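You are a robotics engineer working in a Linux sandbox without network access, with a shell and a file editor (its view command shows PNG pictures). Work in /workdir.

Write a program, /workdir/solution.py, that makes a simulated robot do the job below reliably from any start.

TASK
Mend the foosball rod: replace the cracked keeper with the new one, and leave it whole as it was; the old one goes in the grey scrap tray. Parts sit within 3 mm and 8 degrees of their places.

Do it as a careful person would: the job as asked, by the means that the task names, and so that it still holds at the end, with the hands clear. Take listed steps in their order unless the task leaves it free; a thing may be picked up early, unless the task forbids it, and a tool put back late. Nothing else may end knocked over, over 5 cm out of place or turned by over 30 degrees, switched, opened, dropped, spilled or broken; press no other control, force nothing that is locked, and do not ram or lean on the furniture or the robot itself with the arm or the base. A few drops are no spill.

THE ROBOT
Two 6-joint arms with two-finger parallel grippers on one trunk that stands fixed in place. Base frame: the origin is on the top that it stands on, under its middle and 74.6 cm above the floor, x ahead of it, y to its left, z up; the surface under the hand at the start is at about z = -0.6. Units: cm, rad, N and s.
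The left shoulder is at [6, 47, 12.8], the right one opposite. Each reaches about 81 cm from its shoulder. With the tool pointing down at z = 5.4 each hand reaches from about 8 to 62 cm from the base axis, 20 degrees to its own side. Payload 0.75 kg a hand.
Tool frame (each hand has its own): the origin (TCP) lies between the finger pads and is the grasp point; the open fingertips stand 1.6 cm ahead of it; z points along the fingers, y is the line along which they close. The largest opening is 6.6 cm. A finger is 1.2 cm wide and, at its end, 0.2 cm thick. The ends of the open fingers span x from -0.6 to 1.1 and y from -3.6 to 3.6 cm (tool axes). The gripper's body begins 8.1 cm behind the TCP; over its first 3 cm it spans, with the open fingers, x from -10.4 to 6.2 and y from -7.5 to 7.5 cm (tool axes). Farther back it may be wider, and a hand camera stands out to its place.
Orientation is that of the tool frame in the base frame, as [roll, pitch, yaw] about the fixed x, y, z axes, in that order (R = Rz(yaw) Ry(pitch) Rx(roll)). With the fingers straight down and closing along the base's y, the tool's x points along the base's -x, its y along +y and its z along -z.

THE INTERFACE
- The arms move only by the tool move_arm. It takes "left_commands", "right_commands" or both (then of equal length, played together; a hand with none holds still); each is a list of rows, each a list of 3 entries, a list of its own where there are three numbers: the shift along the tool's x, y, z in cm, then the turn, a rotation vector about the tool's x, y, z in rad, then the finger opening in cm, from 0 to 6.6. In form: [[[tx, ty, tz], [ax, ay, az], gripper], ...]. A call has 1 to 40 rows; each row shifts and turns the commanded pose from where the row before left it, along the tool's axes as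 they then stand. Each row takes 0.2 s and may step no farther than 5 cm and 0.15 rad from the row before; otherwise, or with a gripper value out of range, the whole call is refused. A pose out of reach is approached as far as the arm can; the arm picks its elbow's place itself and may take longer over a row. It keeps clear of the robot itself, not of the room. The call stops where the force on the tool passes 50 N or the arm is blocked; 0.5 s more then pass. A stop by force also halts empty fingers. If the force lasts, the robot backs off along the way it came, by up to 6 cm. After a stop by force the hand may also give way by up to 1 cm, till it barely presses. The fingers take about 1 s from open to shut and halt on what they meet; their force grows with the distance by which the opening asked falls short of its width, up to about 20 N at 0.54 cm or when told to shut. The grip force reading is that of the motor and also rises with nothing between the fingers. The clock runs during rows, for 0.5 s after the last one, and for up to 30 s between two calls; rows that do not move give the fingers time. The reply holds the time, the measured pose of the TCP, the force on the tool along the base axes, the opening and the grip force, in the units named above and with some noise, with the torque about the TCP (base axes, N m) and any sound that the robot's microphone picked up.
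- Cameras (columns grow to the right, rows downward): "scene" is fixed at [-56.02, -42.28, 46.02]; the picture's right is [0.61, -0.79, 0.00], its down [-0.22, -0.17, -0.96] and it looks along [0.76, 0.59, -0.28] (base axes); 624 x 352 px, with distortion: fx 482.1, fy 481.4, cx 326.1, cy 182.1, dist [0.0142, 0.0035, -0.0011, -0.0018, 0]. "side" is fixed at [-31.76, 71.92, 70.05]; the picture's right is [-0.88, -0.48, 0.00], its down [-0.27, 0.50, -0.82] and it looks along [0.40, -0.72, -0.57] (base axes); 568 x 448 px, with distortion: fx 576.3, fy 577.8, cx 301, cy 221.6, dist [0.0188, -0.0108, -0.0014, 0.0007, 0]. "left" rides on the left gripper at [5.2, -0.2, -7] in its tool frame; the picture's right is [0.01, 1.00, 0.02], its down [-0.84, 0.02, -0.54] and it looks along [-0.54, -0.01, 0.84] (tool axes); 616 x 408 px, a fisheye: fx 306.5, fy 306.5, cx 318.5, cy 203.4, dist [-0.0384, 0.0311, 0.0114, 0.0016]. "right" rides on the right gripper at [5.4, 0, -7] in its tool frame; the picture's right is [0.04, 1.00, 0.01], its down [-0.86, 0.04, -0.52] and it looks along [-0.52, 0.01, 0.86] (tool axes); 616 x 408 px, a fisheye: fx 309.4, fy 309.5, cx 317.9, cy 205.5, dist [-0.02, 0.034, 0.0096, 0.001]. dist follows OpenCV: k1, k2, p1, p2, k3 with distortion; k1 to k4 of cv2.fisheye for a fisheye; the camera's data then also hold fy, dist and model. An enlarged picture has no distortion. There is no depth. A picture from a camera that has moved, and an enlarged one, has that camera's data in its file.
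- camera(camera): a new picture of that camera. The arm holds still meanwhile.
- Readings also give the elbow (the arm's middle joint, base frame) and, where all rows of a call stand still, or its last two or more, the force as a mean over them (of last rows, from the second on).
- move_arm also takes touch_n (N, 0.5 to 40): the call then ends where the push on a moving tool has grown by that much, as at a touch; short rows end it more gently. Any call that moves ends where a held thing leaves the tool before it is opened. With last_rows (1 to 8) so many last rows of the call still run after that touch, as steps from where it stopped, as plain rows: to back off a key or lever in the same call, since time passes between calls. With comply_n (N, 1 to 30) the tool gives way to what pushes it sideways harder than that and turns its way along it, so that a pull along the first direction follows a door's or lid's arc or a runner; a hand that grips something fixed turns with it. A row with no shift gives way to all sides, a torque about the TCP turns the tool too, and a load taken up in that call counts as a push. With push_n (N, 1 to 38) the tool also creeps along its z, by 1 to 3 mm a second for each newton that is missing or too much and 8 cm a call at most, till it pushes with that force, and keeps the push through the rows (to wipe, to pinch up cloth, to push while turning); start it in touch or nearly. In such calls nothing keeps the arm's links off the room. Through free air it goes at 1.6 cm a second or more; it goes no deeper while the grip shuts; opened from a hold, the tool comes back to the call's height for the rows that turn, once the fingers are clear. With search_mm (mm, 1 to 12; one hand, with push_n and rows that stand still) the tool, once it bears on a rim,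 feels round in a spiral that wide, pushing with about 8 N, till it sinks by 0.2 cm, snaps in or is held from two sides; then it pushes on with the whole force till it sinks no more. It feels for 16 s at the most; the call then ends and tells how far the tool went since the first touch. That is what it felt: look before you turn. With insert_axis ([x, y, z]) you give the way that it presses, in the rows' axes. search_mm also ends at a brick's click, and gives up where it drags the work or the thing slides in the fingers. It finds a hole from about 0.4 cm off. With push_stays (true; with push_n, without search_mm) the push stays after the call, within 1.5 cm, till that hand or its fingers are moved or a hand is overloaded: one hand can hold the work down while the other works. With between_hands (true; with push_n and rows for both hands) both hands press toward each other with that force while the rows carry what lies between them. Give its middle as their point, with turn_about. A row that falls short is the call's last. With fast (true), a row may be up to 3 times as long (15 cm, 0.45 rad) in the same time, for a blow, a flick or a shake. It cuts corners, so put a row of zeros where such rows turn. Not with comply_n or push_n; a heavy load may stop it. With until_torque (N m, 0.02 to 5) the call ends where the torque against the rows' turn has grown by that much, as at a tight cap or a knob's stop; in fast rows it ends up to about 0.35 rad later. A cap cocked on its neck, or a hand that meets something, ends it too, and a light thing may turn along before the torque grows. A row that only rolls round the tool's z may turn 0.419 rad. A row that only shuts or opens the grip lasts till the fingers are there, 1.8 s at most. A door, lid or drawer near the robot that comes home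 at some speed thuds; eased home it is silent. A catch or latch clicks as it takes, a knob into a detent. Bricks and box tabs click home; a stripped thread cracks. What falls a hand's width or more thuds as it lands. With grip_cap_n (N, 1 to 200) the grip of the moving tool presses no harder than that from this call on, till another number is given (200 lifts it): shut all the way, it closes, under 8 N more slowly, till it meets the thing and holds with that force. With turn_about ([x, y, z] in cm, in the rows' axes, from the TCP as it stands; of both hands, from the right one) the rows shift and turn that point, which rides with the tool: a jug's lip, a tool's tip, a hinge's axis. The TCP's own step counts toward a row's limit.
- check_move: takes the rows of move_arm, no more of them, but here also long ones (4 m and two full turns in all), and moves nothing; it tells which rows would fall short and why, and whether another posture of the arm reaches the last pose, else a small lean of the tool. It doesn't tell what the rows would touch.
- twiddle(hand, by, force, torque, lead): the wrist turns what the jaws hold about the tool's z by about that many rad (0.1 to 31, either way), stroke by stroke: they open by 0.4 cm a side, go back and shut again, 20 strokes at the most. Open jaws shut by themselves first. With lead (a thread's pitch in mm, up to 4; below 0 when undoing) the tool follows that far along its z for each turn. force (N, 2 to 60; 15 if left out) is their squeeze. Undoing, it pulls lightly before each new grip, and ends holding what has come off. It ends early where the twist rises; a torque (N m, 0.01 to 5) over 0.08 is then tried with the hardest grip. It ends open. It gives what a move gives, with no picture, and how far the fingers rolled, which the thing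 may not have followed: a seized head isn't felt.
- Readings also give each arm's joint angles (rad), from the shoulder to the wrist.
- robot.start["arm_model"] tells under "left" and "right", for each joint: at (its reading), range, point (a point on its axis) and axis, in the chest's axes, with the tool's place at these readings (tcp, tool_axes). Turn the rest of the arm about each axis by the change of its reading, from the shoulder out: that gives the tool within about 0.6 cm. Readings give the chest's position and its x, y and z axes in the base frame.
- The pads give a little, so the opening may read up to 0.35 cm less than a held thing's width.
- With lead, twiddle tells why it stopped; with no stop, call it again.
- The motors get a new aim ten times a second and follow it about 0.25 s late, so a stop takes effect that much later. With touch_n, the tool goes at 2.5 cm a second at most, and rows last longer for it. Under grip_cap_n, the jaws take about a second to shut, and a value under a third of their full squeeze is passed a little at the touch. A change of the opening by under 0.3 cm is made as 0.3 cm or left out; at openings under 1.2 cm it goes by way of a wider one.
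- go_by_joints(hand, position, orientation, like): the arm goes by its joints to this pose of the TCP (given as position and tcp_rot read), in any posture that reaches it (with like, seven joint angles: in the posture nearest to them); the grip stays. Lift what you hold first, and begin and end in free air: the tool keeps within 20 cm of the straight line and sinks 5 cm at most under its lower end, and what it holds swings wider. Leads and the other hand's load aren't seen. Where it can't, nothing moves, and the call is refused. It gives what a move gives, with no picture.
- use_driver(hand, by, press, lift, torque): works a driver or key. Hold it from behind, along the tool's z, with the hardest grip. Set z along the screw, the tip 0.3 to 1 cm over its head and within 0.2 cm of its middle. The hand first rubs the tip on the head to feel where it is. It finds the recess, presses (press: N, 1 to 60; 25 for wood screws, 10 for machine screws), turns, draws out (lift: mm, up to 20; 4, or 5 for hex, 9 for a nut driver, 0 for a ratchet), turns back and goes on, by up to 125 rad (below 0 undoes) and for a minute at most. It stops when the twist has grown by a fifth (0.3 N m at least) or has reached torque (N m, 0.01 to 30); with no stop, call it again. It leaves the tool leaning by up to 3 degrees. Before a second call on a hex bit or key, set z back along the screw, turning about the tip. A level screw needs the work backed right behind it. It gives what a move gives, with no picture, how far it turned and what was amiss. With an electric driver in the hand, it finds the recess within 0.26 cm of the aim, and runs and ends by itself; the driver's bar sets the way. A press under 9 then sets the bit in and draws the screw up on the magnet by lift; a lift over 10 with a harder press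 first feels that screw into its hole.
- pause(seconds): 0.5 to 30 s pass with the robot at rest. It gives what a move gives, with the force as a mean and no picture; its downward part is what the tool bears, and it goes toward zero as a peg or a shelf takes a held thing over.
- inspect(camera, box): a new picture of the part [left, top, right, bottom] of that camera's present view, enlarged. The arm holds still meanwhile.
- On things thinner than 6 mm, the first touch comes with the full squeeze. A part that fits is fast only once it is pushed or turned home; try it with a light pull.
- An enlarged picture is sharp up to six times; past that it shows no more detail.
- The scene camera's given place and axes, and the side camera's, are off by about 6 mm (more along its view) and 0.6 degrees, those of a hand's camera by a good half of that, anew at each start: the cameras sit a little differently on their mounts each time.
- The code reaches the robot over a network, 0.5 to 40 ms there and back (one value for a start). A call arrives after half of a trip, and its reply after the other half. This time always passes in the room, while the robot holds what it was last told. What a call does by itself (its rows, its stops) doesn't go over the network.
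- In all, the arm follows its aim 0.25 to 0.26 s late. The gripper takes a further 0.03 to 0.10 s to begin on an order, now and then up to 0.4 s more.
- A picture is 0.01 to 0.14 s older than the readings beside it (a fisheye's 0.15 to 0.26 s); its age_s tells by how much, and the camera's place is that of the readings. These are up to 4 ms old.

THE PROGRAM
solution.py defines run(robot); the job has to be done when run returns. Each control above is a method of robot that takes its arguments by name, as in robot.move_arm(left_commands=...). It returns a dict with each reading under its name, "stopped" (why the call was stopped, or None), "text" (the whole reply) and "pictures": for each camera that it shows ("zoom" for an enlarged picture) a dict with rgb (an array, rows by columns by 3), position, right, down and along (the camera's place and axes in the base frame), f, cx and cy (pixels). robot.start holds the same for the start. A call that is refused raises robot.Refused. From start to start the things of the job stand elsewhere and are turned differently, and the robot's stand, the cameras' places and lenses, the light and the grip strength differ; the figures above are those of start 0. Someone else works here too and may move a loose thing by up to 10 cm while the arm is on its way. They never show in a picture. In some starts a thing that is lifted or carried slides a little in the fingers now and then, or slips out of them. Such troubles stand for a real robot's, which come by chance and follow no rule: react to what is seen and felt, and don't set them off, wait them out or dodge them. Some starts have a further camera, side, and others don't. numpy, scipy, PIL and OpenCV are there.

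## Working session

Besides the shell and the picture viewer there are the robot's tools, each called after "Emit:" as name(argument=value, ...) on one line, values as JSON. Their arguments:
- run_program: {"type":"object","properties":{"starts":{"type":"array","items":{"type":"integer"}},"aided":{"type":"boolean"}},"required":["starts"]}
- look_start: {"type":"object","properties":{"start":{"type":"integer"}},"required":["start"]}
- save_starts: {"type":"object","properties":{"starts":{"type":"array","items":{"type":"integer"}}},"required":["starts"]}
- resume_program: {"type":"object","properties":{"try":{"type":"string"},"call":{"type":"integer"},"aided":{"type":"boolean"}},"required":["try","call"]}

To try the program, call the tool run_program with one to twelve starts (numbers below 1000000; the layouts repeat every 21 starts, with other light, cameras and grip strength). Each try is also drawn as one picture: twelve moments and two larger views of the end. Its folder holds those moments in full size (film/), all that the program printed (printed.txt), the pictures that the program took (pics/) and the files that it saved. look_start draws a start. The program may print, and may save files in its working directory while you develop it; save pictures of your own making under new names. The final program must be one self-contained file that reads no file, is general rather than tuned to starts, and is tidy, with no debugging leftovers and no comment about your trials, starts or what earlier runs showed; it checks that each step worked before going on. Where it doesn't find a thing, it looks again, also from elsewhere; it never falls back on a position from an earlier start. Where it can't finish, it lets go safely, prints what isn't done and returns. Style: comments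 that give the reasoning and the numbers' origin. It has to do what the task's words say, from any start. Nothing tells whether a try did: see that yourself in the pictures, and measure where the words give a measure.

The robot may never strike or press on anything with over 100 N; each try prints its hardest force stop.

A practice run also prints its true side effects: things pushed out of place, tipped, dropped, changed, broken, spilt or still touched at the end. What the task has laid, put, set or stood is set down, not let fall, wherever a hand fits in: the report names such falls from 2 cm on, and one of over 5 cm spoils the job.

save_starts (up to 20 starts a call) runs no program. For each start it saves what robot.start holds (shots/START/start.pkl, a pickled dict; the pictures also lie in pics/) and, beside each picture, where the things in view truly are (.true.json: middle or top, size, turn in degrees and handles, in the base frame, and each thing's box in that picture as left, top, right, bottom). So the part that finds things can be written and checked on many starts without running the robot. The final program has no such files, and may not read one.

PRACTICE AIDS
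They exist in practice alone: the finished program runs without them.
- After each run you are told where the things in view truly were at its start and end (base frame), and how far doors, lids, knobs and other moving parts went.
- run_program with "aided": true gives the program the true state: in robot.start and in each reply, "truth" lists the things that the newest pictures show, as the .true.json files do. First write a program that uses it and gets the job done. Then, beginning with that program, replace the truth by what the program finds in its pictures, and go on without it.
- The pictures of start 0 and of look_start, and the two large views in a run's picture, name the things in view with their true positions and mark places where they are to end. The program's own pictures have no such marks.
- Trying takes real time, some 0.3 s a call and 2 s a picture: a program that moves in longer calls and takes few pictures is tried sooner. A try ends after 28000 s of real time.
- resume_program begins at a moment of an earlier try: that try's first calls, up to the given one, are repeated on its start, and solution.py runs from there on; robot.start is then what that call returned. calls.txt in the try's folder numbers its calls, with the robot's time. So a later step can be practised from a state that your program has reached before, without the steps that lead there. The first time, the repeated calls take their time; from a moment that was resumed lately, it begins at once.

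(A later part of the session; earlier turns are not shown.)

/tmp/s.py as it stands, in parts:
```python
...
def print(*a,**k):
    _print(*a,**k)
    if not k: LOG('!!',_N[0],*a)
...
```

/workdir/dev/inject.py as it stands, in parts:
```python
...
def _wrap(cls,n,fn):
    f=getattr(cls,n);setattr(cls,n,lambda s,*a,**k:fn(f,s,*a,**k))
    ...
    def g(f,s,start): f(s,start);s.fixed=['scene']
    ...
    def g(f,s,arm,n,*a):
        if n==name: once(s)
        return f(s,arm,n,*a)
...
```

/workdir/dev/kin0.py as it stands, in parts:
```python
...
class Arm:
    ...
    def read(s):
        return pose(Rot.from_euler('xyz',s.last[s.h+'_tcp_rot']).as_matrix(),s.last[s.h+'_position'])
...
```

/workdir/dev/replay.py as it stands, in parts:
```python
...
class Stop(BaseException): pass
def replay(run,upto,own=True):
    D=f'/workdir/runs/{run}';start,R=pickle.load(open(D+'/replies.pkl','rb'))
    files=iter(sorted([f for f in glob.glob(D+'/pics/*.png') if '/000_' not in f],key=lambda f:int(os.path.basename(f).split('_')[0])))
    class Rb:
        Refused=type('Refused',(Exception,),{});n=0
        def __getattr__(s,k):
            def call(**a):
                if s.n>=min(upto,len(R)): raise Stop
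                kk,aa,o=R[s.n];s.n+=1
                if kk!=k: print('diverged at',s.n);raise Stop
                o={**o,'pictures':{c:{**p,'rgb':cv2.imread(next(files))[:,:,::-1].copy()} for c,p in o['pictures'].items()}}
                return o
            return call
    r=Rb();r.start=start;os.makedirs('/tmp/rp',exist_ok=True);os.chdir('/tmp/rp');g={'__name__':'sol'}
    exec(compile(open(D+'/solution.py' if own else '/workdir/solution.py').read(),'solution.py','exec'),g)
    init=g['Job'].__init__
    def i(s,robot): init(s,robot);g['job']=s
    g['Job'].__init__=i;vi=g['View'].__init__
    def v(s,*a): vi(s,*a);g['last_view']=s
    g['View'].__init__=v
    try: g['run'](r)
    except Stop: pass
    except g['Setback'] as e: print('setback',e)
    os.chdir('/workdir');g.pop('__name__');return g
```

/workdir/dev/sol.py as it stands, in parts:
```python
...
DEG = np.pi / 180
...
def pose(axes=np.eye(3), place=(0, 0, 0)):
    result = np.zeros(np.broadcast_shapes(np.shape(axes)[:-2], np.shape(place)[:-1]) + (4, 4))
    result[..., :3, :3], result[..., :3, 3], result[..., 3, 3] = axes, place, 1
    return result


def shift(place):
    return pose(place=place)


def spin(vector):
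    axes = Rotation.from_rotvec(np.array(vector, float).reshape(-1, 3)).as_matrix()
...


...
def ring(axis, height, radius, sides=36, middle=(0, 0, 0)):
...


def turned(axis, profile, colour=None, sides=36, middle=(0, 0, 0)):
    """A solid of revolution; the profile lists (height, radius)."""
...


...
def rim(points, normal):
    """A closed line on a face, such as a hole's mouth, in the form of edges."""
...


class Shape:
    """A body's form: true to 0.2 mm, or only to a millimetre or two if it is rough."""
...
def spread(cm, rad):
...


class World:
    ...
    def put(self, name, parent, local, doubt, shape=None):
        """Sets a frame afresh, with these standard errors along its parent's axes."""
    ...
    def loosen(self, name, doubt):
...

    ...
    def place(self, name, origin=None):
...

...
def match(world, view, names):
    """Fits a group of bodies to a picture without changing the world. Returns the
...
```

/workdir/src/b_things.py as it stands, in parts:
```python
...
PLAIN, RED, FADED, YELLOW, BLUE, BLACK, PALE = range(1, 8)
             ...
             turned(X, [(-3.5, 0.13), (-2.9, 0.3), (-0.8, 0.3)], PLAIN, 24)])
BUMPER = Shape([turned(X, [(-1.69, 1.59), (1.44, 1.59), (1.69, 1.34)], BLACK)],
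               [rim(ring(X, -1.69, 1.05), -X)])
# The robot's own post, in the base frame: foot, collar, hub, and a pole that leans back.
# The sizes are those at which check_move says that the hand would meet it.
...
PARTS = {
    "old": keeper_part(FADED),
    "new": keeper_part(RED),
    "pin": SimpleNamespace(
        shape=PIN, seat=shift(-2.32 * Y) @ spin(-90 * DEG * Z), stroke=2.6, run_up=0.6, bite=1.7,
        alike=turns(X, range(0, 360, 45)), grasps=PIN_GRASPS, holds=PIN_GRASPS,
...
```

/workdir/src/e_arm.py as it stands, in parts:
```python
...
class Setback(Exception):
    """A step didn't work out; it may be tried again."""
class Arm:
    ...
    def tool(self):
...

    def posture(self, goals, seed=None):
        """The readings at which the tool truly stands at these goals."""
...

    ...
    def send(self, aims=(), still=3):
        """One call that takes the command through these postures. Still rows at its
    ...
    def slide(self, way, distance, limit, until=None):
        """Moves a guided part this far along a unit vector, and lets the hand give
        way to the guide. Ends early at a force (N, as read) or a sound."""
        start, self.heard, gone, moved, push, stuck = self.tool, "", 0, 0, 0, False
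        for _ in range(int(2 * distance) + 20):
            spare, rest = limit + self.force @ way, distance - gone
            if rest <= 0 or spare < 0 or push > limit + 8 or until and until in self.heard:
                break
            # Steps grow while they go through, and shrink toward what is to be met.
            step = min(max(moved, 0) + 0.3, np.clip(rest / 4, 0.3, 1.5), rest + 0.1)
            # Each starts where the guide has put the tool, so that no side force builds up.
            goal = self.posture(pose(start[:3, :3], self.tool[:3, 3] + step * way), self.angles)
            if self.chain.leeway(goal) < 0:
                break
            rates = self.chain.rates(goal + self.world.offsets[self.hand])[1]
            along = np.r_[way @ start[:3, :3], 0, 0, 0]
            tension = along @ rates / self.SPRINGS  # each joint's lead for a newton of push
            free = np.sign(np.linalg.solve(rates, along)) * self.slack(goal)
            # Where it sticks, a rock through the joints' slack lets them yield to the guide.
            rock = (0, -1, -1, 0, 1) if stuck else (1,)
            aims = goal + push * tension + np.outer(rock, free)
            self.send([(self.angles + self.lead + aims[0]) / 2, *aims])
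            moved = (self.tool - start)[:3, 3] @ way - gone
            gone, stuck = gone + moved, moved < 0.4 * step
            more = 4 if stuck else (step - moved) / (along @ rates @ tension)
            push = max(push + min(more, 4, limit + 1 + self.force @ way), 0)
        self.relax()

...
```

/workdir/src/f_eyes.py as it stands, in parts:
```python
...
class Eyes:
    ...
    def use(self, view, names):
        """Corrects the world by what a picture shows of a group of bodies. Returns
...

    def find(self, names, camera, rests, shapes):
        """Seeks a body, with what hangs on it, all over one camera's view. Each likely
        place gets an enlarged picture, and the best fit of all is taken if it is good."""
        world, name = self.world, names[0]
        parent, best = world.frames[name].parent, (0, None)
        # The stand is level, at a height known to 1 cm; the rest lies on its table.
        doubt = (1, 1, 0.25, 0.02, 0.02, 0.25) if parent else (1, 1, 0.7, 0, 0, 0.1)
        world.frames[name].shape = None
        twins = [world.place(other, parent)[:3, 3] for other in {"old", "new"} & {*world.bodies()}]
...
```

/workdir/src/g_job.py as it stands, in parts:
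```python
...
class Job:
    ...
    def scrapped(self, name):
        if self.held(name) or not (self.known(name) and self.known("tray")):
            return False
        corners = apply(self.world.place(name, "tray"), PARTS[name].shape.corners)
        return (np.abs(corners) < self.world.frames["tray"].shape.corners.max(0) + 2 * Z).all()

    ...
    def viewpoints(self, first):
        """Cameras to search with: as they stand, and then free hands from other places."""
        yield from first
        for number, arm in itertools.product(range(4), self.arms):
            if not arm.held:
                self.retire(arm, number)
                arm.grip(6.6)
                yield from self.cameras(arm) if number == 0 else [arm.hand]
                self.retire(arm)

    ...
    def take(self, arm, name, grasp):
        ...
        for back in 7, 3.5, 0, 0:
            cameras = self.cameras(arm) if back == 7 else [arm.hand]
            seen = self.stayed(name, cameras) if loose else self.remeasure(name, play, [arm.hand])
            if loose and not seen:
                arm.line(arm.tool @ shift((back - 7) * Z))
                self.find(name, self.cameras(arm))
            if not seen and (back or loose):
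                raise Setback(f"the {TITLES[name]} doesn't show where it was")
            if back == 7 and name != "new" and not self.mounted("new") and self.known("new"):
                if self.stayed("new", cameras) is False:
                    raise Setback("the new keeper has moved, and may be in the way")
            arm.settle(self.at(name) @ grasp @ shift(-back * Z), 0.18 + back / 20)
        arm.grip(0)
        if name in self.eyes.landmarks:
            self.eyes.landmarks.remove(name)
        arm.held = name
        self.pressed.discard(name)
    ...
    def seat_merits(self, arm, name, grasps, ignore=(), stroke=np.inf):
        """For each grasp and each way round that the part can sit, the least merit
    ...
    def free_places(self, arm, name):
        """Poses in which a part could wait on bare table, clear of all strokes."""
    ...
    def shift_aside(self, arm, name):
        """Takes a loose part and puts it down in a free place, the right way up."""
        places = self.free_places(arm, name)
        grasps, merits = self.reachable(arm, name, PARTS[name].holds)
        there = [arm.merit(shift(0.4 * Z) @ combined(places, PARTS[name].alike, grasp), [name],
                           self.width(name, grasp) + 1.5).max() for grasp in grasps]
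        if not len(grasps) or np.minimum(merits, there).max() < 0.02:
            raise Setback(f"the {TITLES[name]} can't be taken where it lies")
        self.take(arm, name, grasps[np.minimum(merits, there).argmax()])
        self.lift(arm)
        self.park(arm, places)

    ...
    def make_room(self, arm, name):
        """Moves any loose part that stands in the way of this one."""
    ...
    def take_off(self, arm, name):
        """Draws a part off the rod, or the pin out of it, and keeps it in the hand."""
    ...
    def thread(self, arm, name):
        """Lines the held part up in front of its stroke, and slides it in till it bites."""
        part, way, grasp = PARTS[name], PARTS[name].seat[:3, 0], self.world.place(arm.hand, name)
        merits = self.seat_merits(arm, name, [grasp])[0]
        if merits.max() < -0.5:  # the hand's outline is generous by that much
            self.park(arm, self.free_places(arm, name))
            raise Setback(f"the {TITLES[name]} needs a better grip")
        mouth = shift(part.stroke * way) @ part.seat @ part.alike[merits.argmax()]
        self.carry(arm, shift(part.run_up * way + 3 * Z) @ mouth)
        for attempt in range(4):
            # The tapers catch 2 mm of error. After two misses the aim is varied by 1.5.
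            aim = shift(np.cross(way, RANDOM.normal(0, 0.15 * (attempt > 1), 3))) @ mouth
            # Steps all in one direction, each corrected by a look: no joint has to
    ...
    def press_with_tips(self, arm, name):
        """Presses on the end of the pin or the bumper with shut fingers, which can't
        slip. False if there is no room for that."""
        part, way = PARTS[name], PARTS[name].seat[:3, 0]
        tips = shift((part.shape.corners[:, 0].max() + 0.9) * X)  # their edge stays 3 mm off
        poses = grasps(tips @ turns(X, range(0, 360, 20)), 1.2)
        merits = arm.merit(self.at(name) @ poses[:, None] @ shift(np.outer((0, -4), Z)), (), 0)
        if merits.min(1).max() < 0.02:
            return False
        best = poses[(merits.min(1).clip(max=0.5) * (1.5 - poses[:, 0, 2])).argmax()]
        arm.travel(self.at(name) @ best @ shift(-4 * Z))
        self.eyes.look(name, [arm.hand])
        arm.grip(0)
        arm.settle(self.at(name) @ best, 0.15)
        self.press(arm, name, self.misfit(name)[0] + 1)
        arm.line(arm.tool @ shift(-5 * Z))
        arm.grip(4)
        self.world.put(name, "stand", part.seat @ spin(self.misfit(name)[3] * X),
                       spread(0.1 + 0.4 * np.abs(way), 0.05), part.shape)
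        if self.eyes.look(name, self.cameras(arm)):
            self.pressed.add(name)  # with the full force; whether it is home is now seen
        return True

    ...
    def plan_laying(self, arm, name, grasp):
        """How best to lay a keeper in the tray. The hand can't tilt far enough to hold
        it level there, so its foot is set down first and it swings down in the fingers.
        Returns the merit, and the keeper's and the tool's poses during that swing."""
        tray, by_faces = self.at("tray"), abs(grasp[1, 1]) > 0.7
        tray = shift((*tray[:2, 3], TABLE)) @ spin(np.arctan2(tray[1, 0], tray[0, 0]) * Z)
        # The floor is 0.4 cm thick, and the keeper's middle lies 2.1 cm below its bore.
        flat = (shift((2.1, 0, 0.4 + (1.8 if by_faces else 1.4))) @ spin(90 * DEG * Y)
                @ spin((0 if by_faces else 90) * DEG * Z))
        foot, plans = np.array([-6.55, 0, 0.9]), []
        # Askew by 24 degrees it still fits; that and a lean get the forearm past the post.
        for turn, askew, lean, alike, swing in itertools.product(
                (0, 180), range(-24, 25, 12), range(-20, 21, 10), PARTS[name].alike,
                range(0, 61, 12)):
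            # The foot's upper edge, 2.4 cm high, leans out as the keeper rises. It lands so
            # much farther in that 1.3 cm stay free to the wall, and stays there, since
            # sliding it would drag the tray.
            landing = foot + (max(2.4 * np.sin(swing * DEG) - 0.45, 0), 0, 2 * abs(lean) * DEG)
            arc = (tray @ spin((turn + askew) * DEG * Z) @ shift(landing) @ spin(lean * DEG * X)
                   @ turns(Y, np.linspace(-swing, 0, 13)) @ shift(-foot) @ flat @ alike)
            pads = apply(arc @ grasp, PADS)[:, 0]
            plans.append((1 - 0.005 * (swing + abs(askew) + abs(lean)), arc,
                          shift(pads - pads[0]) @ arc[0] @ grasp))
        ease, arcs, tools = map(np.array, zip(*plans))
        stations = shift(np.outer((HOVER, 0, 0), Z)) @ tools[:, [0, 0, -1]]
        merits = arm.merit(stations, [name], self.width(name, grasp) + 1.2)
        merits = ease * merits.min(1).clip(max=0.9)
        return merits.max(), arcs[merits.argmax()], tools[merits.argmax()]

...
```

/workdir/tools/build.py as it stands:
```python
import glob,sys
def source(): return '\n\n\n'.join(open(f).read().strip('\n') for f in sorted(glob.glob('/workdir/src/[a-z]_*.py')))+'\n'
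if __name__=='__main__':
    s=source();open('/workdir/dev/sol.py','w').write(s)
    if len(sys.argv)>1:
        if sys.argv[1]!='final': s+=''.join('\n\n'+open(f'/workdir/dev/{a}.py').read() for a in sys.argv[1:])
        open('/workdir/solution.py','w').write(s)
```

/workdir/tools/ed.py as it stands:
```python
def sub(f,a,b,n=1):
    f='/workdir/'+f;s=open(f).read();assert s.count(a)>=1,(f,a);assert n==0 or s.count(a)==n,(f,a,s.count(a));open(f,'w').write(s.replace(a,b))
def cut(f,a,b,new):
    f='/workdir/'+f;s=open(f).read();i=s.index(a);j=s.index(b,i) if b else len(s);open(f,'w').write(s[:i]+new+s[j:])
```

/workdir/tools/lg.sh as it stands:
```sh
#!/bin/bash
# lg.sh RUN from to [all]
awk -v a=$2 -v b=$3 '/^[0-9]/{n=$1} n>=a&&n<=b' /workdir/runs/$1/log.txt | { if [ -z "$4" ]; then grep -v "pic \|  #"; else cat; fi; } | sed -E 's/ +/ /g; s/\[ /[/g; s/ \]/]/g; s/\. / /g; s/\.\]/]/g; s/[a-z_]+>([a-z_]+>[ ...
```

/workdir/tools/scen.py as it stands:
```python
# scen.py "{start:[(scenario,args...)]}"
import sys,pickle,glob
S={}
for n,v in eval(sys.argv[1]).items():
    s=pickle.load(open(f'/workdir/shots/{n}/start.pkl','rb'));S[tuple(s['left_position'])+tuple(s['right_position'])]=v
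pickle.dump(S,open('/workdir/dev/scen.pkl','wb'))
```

```bash
cd /workdir && export OMP_NUM_THREADS=1 && cat > dev/z15.py <<'E'
import sys,pickle,glob,os,cv2,numpy as np
import replay as rp
src=open('/workdir/dev/replay.py').read().replace("    try: g['run'](r)","    HOOK(g)\n    try: g['run'](r)")
out=[]
def HOOK(g):
    m=g['_match'];B=g['BUMPER']
    F=g['Shape']([g['turned'](g['X'],[(1.69,1.59),(-1.44,1.59),(-1.69,1.34)],g['BLACK'])],[g['rim'](g['ring'](g['X'],1.69,1.05),g['X'])])
    def mm(w,v,names):
        f=m(w,v,names)
        if f and names==['bumper'] and f.quality>.6:
            st=g['RANDOM'].bit_generator.state;fr=w.frames['bumper'];C=w.covariance.copy();w.loosen('bumper',g['spread'](0.15,0.03))
            a=m(w,v,names);fr.shape=F;b=m(w,v,names);fr.shape=B;w.covariance=C;g['RANDOM'].bit_generator.state=st
            if a and b: out.append((g['_N'][0],v.eye[:2],fr.parent[:2],round(w.place('bumper','stand')[2,3]),round(100*a.quality),round(100*(a.quality-b.quality))))
        return f
    g['match']=mm
exec(src)
for a in sys.argv[1:]:
    r,n=a.split(':');out.clear();replay(r,int(n));print(r,' '.join(f'{n}{e}:{d}' for n,e,p,z,q,d in out if z<-7 and p=='st'),'| held',' '.join(f'{e}:{d}' for n,e,p,z,q,d in out if p!='st'),flush=True)
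E
cd dev; (timeout 550 python3 z15.py 026_start27:375 023_start211:900 > /tmp/a.txt 2>&1 & timeout 550 python3 z15.py 023_start212:900 023_start215:900 >/tmp/b.txt 2>&1; wait); grep -v "^Setback\|^SCEN\|^DROP\|^The rod" /tmp/a.txt /tmp/b.txt | cut -c1-900
```

```text
/tmp/a.txt:026_start27 80ri:4 82si:-1 87ri:4 89si:-1 119ri:4 121si:2 200ri:3 202si:1 309ri:6 311si:-2 314ri:6 316si:-5 317ri:5 319ri:6 321ri:5 342ri:35 347sc:-2 352ri:-4 353sc:0 354si:3 357ri:-7 358sc:-6 359si:2 360ri:-8 362ri:-7 364ri:-6 | held ri:9 ri:9 sc:12 si:-1 ri:11 ri:8 si:-7 ri:8 ri:6 ri:-7 ri:-5 ri:-8 sc:-7 si:5 ri:-8
/tmp/a.txt:023_start211 82ri:11 83sc:15 84si:8 90ri:6 91sc:6 92si:10 123ri:8 124sc:12 125si:9 197ri:5 198sc:17 199si:9 304ri:6 305sc:14 306si:10 309ri:5 310sc:12 311si:8 312ri:5 314ri:6 316ri:5 | held ri:12 ri:12 sc:1 si:6 ri:17 ri:20 sc:5 si:24 ri:6 ri:7 ri:5 sc:2 si:10 ri:7 ri:4 ri:5 ri:5 sc:5 si:9 ri:5 ri:3 ri:7 ri:5
/tmp/b.txt:023_start212 81ri:11 83si:8 88ri:4 90si:10 122ri:7 124si:10 191ri:8 193si:10 308ri:8 310si:8 313ri:4 315si:10 316ri:5 318ri:8 320ri:7 | held ri:2 ri:2 sc:15 si:9 ri:6 ri:8 si:22 ri:4 ri:3 ri:7 sc:15 si:15 ri:4 ri:8 ri:6 ri:3 sc:9 si:12 ri:5 ri:3 ri:6 ri:10
/tmp/b.txt:023_start215 80ri:3 82si:0 87ri:5 89si:-2 120ri:6 122si:-1 197ri:6 199si:0 314ri:7 316si:0 319ri:5 321si:1 322ri:4 324ri:4 326ri:6 | held ri:0 ri:2 sc:6 si:-1 ri:6 ri:0 si:-3 ri:4 ri:6 ri:7 sc:7 si:-2 ri:6 ri:10 ri:5 ri:4 sc:6 si:1 ri:6 ri:7 ri:7 ri:5
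```

```bash
cd /workdir && cat > tools/drift.py <<'E'
import sys,glob,re,numpy as np
np.set_printoptions(precision=1,suppress=True,linewidth=200)
for f in sorted(glob.glob(f'/workdir/runs/{sys.argv[1]}*/log.txt')):
    rows=[]
    for l in open(f):
        m=re.match(r'(\d+) t\d+ (\w) (\S+) \d+ p \[(.*?)\] F \[(.*?)\] g (\S+)',l)
        if m: rows.append((m[3],np.array(m[4].split(),float),float(m[6]),m[2]))
    o=[];i=0
    while i<len(rows):
        if rows[i][0].endswith('take_off>slide'):
            j=i
            while rows[j][0].endswith('take_off>slide'): j+=1
            d=rows[j-1][1]-rows[i-1][1];k=np.abs(d).argmax();o.append(f'{d[k]:.0f}:{np.delete(d,k)} g{rows[j-1][2]-rows[i-1][2]:.2f}');i=j
        i+=1
    print(f.split('/')[-2][4:],*o)
E
python3 tools/drift.py 023; python3 tools/drift.py 026
```

```text
start210 3:[ 0.1 -0.2] g-0.01 -3:[ 0.9 -0.2] g0.01 15:[0.1 0.7] g0.00
start211 2:[-0.1 -0.4] g0.00 -3:[ 0.5 -0.1] g0.00 15:[-0.   0.6] g0.00
start212 3:[ 0.  -1.7] g-0.21 -3:[ 0.2 -0.2] g0.00 15:[-0.   0.3] g0.00
start213 3:[ 0.1 -0.3] g0.00 -3:[ 0.7 -0.2] g0.01 15:[-0.2  0.1] g0.00
start214 3:[ 0.  -0.3] g-0.03 -3:[0.5 0. ] g0.03 15:[0.1 0.6] g0.00
start215 3:[0.1 0.2] g-0.02 -3:[ 0.4 -0.2] g0.00 15:[0.4 0.3] g0.00
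start216 3:[-0.2 -0.5] g0.00 -3:[ 0.4 -0. ] g0.00 15:[-0.1 -0.1] g0.00
start217 3:[-0.1 -0.8] g0.00 -3:[0.1 0.1] g0.00 15:[ 0.  -0.8] g0.00
start218 3:[ 0.1 -0.5] g0.00 -3:[ 0.4 -0.1] g0.00 16:[ 0.2 -0.4] g0.00
start219 3:[ 0.  -0.7] g0.00 -3:[ 0.4 -0.1] g0.00 15:[-0.2 -0.9] g0.00
start220 3:[-0.  -0.9] g0.00 -4:[ 0.3 -0. ] g0.00 15:[0.  0.5] g0.00
start222 3:[ 0.1 -0.4] g0.00 -3:[ 0.4 -0.2] g0.00 15:[0.  0.6] g0.00
start21 3:[-0.1 -0.7] g0.00 -3:[0.4 0. ] g0.03 15:[0.  0.4] g0.00
start23 3:[ 0.1 -0.7] g-0.02 -3:[0.1 0. ] g0.00 15:[-0.1  0.3] g0.00
start24 3:[ 0.1 -0.8] g0.00 -3:[-0.3  0.1] g0.00 15:[-0.1 -0.3] g0.00
start25 3:[-0.2 -0.6] g-0.03 -4:[ 0.6 -0.2] g0.00
start26 3:[0.1 0. ] g0.00 -3:[ 0.5 -0.1] g0.00 15:[ 0.2 -0.4] g0.00
start27 3:[ 0.3 -0.6] g0.00 -3:[ 0.5 -0.1] g0.00 15:[-0.6 -0.2] g0.00
start28 3:[-0.1 -1.7] g-0.04 -3:[0.6 0.2] g0.00 15:[ 0.3 -0.5] g0.00
start29 3:[ 0.1 -0.8] g0.00 -3:[ 0.6 -0.2] g0.03 15:[ 0.3 -0. ] g0.00
start30 3:[-0.1 -0.6] g0.00 -4:[ 0.9 -0.3] g0.02 15:[-0.3 -0.7] g0.00
start31 3:[ 0.  -1.1] g-0.16 -3:[ 0.5 -0. ] g0.00 15:[0.1 0.3] g0.00
start33 3:[ 0.1 -0.4] g0.00 -3:[ 0.5 -0.1] g0.00 15:[-0.3  0.4] g0.00
start42 3:[ 0.1 -0.2] g-0.02 -3:[ 0.6 -0.1] g0.02 15:[-0.1  0.5] g0.00
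```

```bash
cd /workdir && W=150 tools/lg.sh 026_start31 373 398; W=150 tools/lg.sh 026_start31 186 204 | tail -8; grep -c snap runs/023*/log.txt | tr '\n' ' '
```

```text
374 t470 l press_with_tips>grip 5 p [-0.13 -5.49 4.04] F [-8 -0 -1] g 0.0 21.8
375 t472 l press_with_tips>settle 9 p [0.04 -4.46 1.36] F [3 -0 4] g 0.0 22.2
376 t474 l press_with_tips>press>slide 5 p [0.05 -4.21 1.22] F [-11 -1 -1] g 0.0 22.4
377 t475 l press_with_tips>press>slide 5 p [0.03 -4.01 1.15] F [-10 -2 -1] g 0.0 22.6
378 t477 l press_with_tips>press>slide 5 p [0.08 -4 1.14] F [-5 -3 1] g 0.0 22.5
379 t479 l press_with_tips>press>slide 9 p [0.12 -3.97 1.12] F [-5 -7 1] g 0.0 22.4
380 t482 l press_with_tips>press>slide 9 p [0.09 -3.78 1.1] F [-6 -11 1] g 0.0 22.9 heard: snap
381 t484 l press_with_tips>press>slide>relax 7 p [0.08 -3.8 1.09] F [-2 -1 0] g 0.0 22.2
382 t486 l put_on>press_with_tips 10 p [-0.12 -5.37 5.44] F [-1 0 -5] g 0.0 22.3
383 t488 l press_with_tips>grip 5 p [-0.13 -5.4 5.47] F [-0 0 -5] g 4.0 0.1
386 t496 l retire>travel 34 p [-38.67 4.05 15.05] F [5 5 3] g 4.0 0.1
 => stayed bumper [9.48 1.26 -8.35 -2.31 -0.33 -0.3]
 => stayed old [-15.08 -14.71 -7.82 15.73 88.75 -15.63]
391 t498 r fetch>take>grip 5 p [19.9 5.62 15.26] F [0 1 -1] g 4.75 0.0
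392 t502 r fetch>take>travel 17 p [21.5 1.47 -0.88] F [-0 1 4] g 4.75 0.1
 => stayed bumper [9.45 1.29 -8.36 -2.49 -0.3 -0.13]
 => stayed bumper [9.44 1.29 -8.36 -2.55 -0.31 -0.04]
396 t505 r fetch>take>settle 9 p [21.69 1.59 -4.34] F [-0 -1 5] g 4.75 0.1
 => stayed bumper [9.43 1.33 -8.36 -2.61 -0.28 -0.14]
398 t508 r fetch>take>settle 9 p [21.82 1.27 -7.78] F [-0 1 5] g 4.75 0.2
189 t258 r set_down>let_go 14 p [-13.14 -12.65 -0.74] F [-12 -2 -2] g 4.24 0.2
 => let_go old [-15 -14.72 -7.8 15.64 88.81 -15.53]
 => stayed tray [-18.74 -13.2 -9.75 -1.71 1.6 177.59]
196 t266 r fetch>retire>travel 34 p [20.13 5.56 15.1] F [-7 1 3] g 4.24 0.2
 => stayed old [-15.06 -14.72 -7.82 15.75 88.74 -15.7]
 => stayed new [21.7 -9.18 -1.26 -0.09 -0.09 89.74]
 => stayed bumper [9.48 1.26 -8.34 -1.72 -0.25 -0.22]
!! 204 Setback: the cracked keeper can't be taken where it lies.
runs/023_start210/log.txt:2 runs/023_start211/log.txt:2 runs/023_start212/log.txt:2 runs/023_start213/log.txt:2 runs/023_start214/log.txt:2 runs/023_start215/log.txt:2 runs/023_start216/log.txt:2 runs/023_start217/log.txt:2 runs/023_start218/log.txt:2 runs/023_start219/log.txt:2 runs/023_start220/log.txt:2 runs/023_start222/log.txt:2 
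```

```bash
cd /workdir && cat tools/res.py; python3 tools/res.py 026; ls runs/026_start31
```

```text
# res.py RUNPREFIX : forces and rejected looks per run
import sys,glob,re,numpy as np
for D in sorted(glob.glob(f'/workdir/runs/{sys.argv[1]}*')):
    L=open(D+'/log.txt').read().split('\n');F={};rej=[];cur=''
    for l in L:
        m=re.match(r'(\d+) t\d+ (\w) (\S+) \d+ p.*F \[(.*?)\] g (\S+) (\S+)',l)
        if m:
            f=np.linalg.norm([float(x) for x in m[4].split()]);s=m[3].split('>');k=m[2]+':'+(s[-2] if s[-1] in('slide','settle','travel','relax','grip') and len(s)>1 else s[-1])+f'{float(m[5]):.1f}'
            if f>24: F[k]=max(F.get(k,0),int(f))
    print(D.split('/')[-1],L[-2],F)
026_start21 cpu 67.999478558 {'r:press2.8': 33, 'r:take3.4': 25}
026_start23 cpu 71.067198177 {'r:press2.8': 36}
026_start24 cpu 142.371972579 {'r:press2.8': 30}
026_start25 cpu 75.73510395 {}
026_start26 cpu 69.294247788 {'r:press2.8': 33}
026_start27 cpu 96.998899816 {'r:press2.8': 28, 'r:thread3.1': 38, 'r:slide3.1': 35, 'r:thread3.0': 37, 'r:slide3.0': 33}
026_start28 cpu 49.78403739 {'r:press2.7': 28, 'r:press2.8': 28}
026_start29 cpu 71.141401302 {}
026_start30 cpu 98.911313135 {'r:press2.8': 36}
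026_start31 cpu 80.697927553 {'r:set_down2.9': 32, 'r:press2.7': 29, 'l:press1.6': 31}
026_start33 cpu 108.692377115 {'r:press2.8': 33}
026_start42 cpu 48.472578873 {'r:press2.8': 33, 'r:press3.1': 26}
calls.txt
film
film.png
log.txt
pics
printed.txt
replies.pkl
solution.py
tiles.pkl
```

```bash
cd /workdir && mkdir -p old/v26 && cp src/*.py old/v26/ && cat > /tmp/e.py <<'E'
import sys;sys.path.insert(0,'/workdir/tools')
from ed import *
sub('src/b_things.py','''BUMPER = Shape([turned(X, [(-1.69, 1.59), (1.44, 1.59), (1.69, 1.34)], BLACK)],
               [rim(ring(X, -1.69, 1.05), -X)])
''','''BUMPER, REVERSED_BUMPER = (
    Shape([turned(axis, [(-1.69, 1.59), (1.44, 1.59), (1.69, 1.34)], BLACK)],
          [rim(ring(axis, -1.69, 1.05), -axis)]) for axis in (X, -X))
''')
sub('src/f_eyes.py','''    def find(self, names, camera, rests, shapes):''','''    def turn_bumper(self, hand):
        """The bumper's ends are told apart only from close by, by the bevel on the closed
        one. Puts its pose right and returns True if it fits better end for end."""
        world, view, fits = self.world, self.view(hand), []
        frame, doubt = world.frames["bumper"], spread(0.15, 0.03)
        world.loosen("bumper", doubt)
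        for frame.shape in REVERSED_BUMPER, BUMPER:
            fits.append(match(world, view, ["bumper"]))
        wrong = all(fits) and fits[0].quality > fits[1].quality + 0.02  # the bevel makes 5 %
        if wrong:
            world.put("bumper", frame.parent, frame.local @ spin(np.pi * Z), doubt, BUMPER)
        self.use(view, ["bumper"])
        return wrong

    def find(self, names, camera, rests, shapes):''')
sub('src/g_job.py','''            if back == 7 and name != "new"''','''            if back == 3.5 and loose and name == "bumper" and self.eyes.turn_bumper(arm.hand):
                raise Setback("the bumper lies the other way round")
            if back == 7 and name != "new"''')
sub('src/g_job.py','''        part, way, grasp = PARTS[name], PARTS[name].seat[:3, 0], self.world.place(arm.hand, name)
        merits = self.seat_merits(arm, name, [grasp])[0]
''','''        part, way = PARTS[name], PARTS[name].seat[:3, 0]
        if name == "bumper":
            self.eyes.turn_bumper(arm.hand)
        merits = self.seat_merits(arm, name, [self.world.place(arm.hand, name)])[0]
''')
sub('src/g_job.py','''        return (np.abs(corners) < self.world.frames["tray"].shape.corners.max(0) + 2 * Z).all()''',
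'''        # The tray is measured to within 1 cm, and a keeper on its side stands above the rim.
        return (np.abs(corners) < self.world.frames["tray"].shape.corners.max(0) + (1, 1, 2)).all()''')
sub('src/g_job.py','''        places = self.free_places(arm, name)
        if not arm.held:
            self.take_off(arm, name)''','''        if not arm.held:
            self.make_room(arm, name)
        places = self.free_places(arm, name)  # while the hand's camera still sees the table
        if not arm.held:
            self.take_off(arm, name)''')
cut('src/g_job.py',"            # The foot's upper edge, 2.4 cm high","            arc = (tray",'''            # The foot's upper edge, 2.4 cm high, leans toward the wall as the keeper rises.
            # It lands two thirds of that farther in, which leaves the head just room, and
            # stays there, since sliding it would drag the tray.
            landing = foot + (1.6 * np.sin(swing * DEG), 0, 2 * abs(lean) * DEG)
''')
sub('src/e_arm.py','''            # Each starts where the guide has put the tool, so that no side force builds up.
            goal = self.posture(pose(start[:3, :3], self.tool[:3, 3] + step * way), self.angles)
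''','''            # Each starts where the guide has put the tool, so that no side force builds up.
            # More than 4 mm aside is no error of calibration, though, but the arm's sag.
            aside = ((self.tool - start)[:3, 3] - gone * way).clip(-0.4, 0.4)
            goal = self.posture(shift(aside + (gone + step) * way) @ start, self.angles)
''')
sub('src/e_arm.py','''            self.send([(self.angles + self.lead + aims[0]) / 2, *aims])
            moved = (self.tool - start)[:3, 3] @ way - gone
            gone, stuck = gone + moved, moved < 0.4 * step
''','''            whole = self.send([(self.angles + self.lead + aims[0]) / 2, *aims])
            moved = (self.tool - start)[:3, 3] @ way - gone
            gone, stuck = gone + moved, moved < 0.4 * step
            if stuck and not whole:
                break
''')
E
python3 /tmp/e.py && grep -h "slide" runs/02[23]*/log.txt | grep -c "out of reach"; grep "slide" runs/0{18,19,22,23,26}*/log.txt | grep  "out of reach" | cut -c1-170 | head -20
```

```text
16
runs/019_start138/log.txt:115 t127 l step>take_off>slide 9 p [-0.47 -5.93  0.38] F [ 0.  8. -0.] g 1.64 28.2 left hand out of reach, approached as far as the arm can: row
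runs/019_start138/log.txt:116 t128 l step>take_off>slide 9 p [-0.47 -5.93  0.38] F [-1.  7.  1.] g 1.64 28.3 left hand out of reach, approached as far as the arm can: row
runs/019_start138/log.txt:117 t129 l step>take_off>slide 9 p [-0.47 -5.93  0.38] F [-1.  7.  1.] g 1.64 28.1 left hand out of reach, approached as far as the arm can: row
runs/019_start138/log.txt:118 t129 l step>take_off>slide 9 p [-0.47 -5.93  0.38] F [-0.  8. -0.] g 1.64 28.0 left hand out of reach, approached as far as the arm can: row
runs/019_start138/log.txt:119 t130 l step>take_off>slide 9 p [-0.47 -5.93  0.38] F [-1.  8.  0.] g 1.64 27.7 left hand out of reach, approached as far as the arm can: row
runs/019_start138/log.txt:120 t131 l step>take_off>slide 9 p [-0.47 -5.93  0.38] F [-1.  8. -0.] g 1.64 27.9 left hand out of reach, approached as far as the arm can: row
runs/019_start138/log.txt:121 t132 l step>take_off>slide 9 p [-0.47 -5.93  0.38] F [-1.  8. -0.] g 1.64 28.1 left hand out of reach, approached as far as the arm can: row
runs/019_start138/log.txt:122 t132 l step>take_off>slide 9 p [-0.47 -5.93  0.39] F [-0.  7.  1.] g 1.64 28.7 left hand out of reach, approached as far as the arm can: row
runs/019_start138/log.txt:123 t133 l step>take_off>slide 9 p [-0.47 -5.93  0.39] F [-1.  6.  0.] g 1.64 28.0 left hand out of reach, approached as far as the arm can: row
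runs/019_start138/log.txt:124 t134 l step>take_off>slide 9 p [-0.47 -5.93  0.39] F [-1.  8.  0.] g 1.64 28.1 left hand out of reach, approached as far as the arm can: row
runs/019_start138/log.txt:125 t134 l step>take_off>slide 9 p [-0.47 -5.93  0.39] F [-1.  7.  0.] g 1.64 28.0 left hand out of reach, approached as far as the arm can: row
runs/019_start138/log.txt:133 t143 l step>take_off>slide 9 p [-0.59 -5.99  0.37] F [2. 9. 0.] g 1.64 27.8 left hand out of reach, approached as far as the arm can: row 2 
runs/019_start138/log.txt:134 t144 l step>take_off>slide 9 p [-0.59 -5.99  0.37] F [ 2.  8. -0.] g 1.64 27.4 left hand out of reach, approached as far as the arm can: row
runs/019_start138/log.txt:135 t145 l step>take_off>slide 9 p [-0.59 -5.99  0.37] F [3. 9. 0.] g 1.64 28.4 left hand out of reach, approached as far as the arm can: row 1 
runs/019_start138/log.txt:136 t145 l step>take_off>slide 9 p [-0.59 -5.99  0.37] F [2. 9. 1.] g 1.64 27.7 left hand out of reach, approached as far as the arm can: row 1 
runs/022_start201/log.txt:131 t153 l step>take_off>slide 9 p [-0.56 -5.84  0.25] F [-2.  7.  1.] g 1.64 33.0 left hand out of reach, approached as far as the arm can: row
runs/022_start201/log.txt:132 t154 l step>take_off>slide 9 p [-0.56 -5.84  0.25] F [-3.  7.  1.] g 1.64 33.2 left hand out of reach, approached as far as the arm can: row
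runs/022_start201/log.txt:133 t155 l step>take_off>slide 9 p [-0.56 -5.84  0.25] F [-3.  8.  2.] g 1.64 32.9 left hand out of reach, approached as far as the arm can: row
runs/022_start201/log.txt:134 t156 l step>take_off>slide 9 p [-0.56 -5.84  0.25] F [-3.  8.  2.] g 1.64 33.2 left hand out of reach, approached as far as the arm can: row
runs/022_start201/log.txt:135 t156 l step>take_off>slide 9 p [-0.53 -5.86  0.26] F [-3.  8.  1.] g 1.64 33.3 left hand out of reach, approached as far as the arm can: row
```

```bash
cd /workdir && cat >> dev/inject.py <<'E'
def _sc_flip(when):
    c=[0]
    def g(f,s,arm,n,*a):
        if n=='bumper' and not c[0]: c[0]=1;fr=s.world.frames[n];s.world.put(n,fr.parent,fr.local@spin(np.pi*Z),spread(.15,.03),BUMPER);print('FLIPPED')
        return f(s,arm,n,*a)
    _wrap(Job,when,g)
E
python3 tools/scen.py "{27:[('drop','bumper',2,0.8)],0:[('noside',),('flip','fetch')],2:[('noside',),('flip','thread')],3:[('noside',)],4:[('noside',)],7:[('noside',)],8:[('noside',)],9:[('noside',)],12:[('noside',)],13:[('noside',)],14:[('noside',)],15:[('noside',)]}" && python3 tools/build.py hook inject
```

```text
(no output)
```

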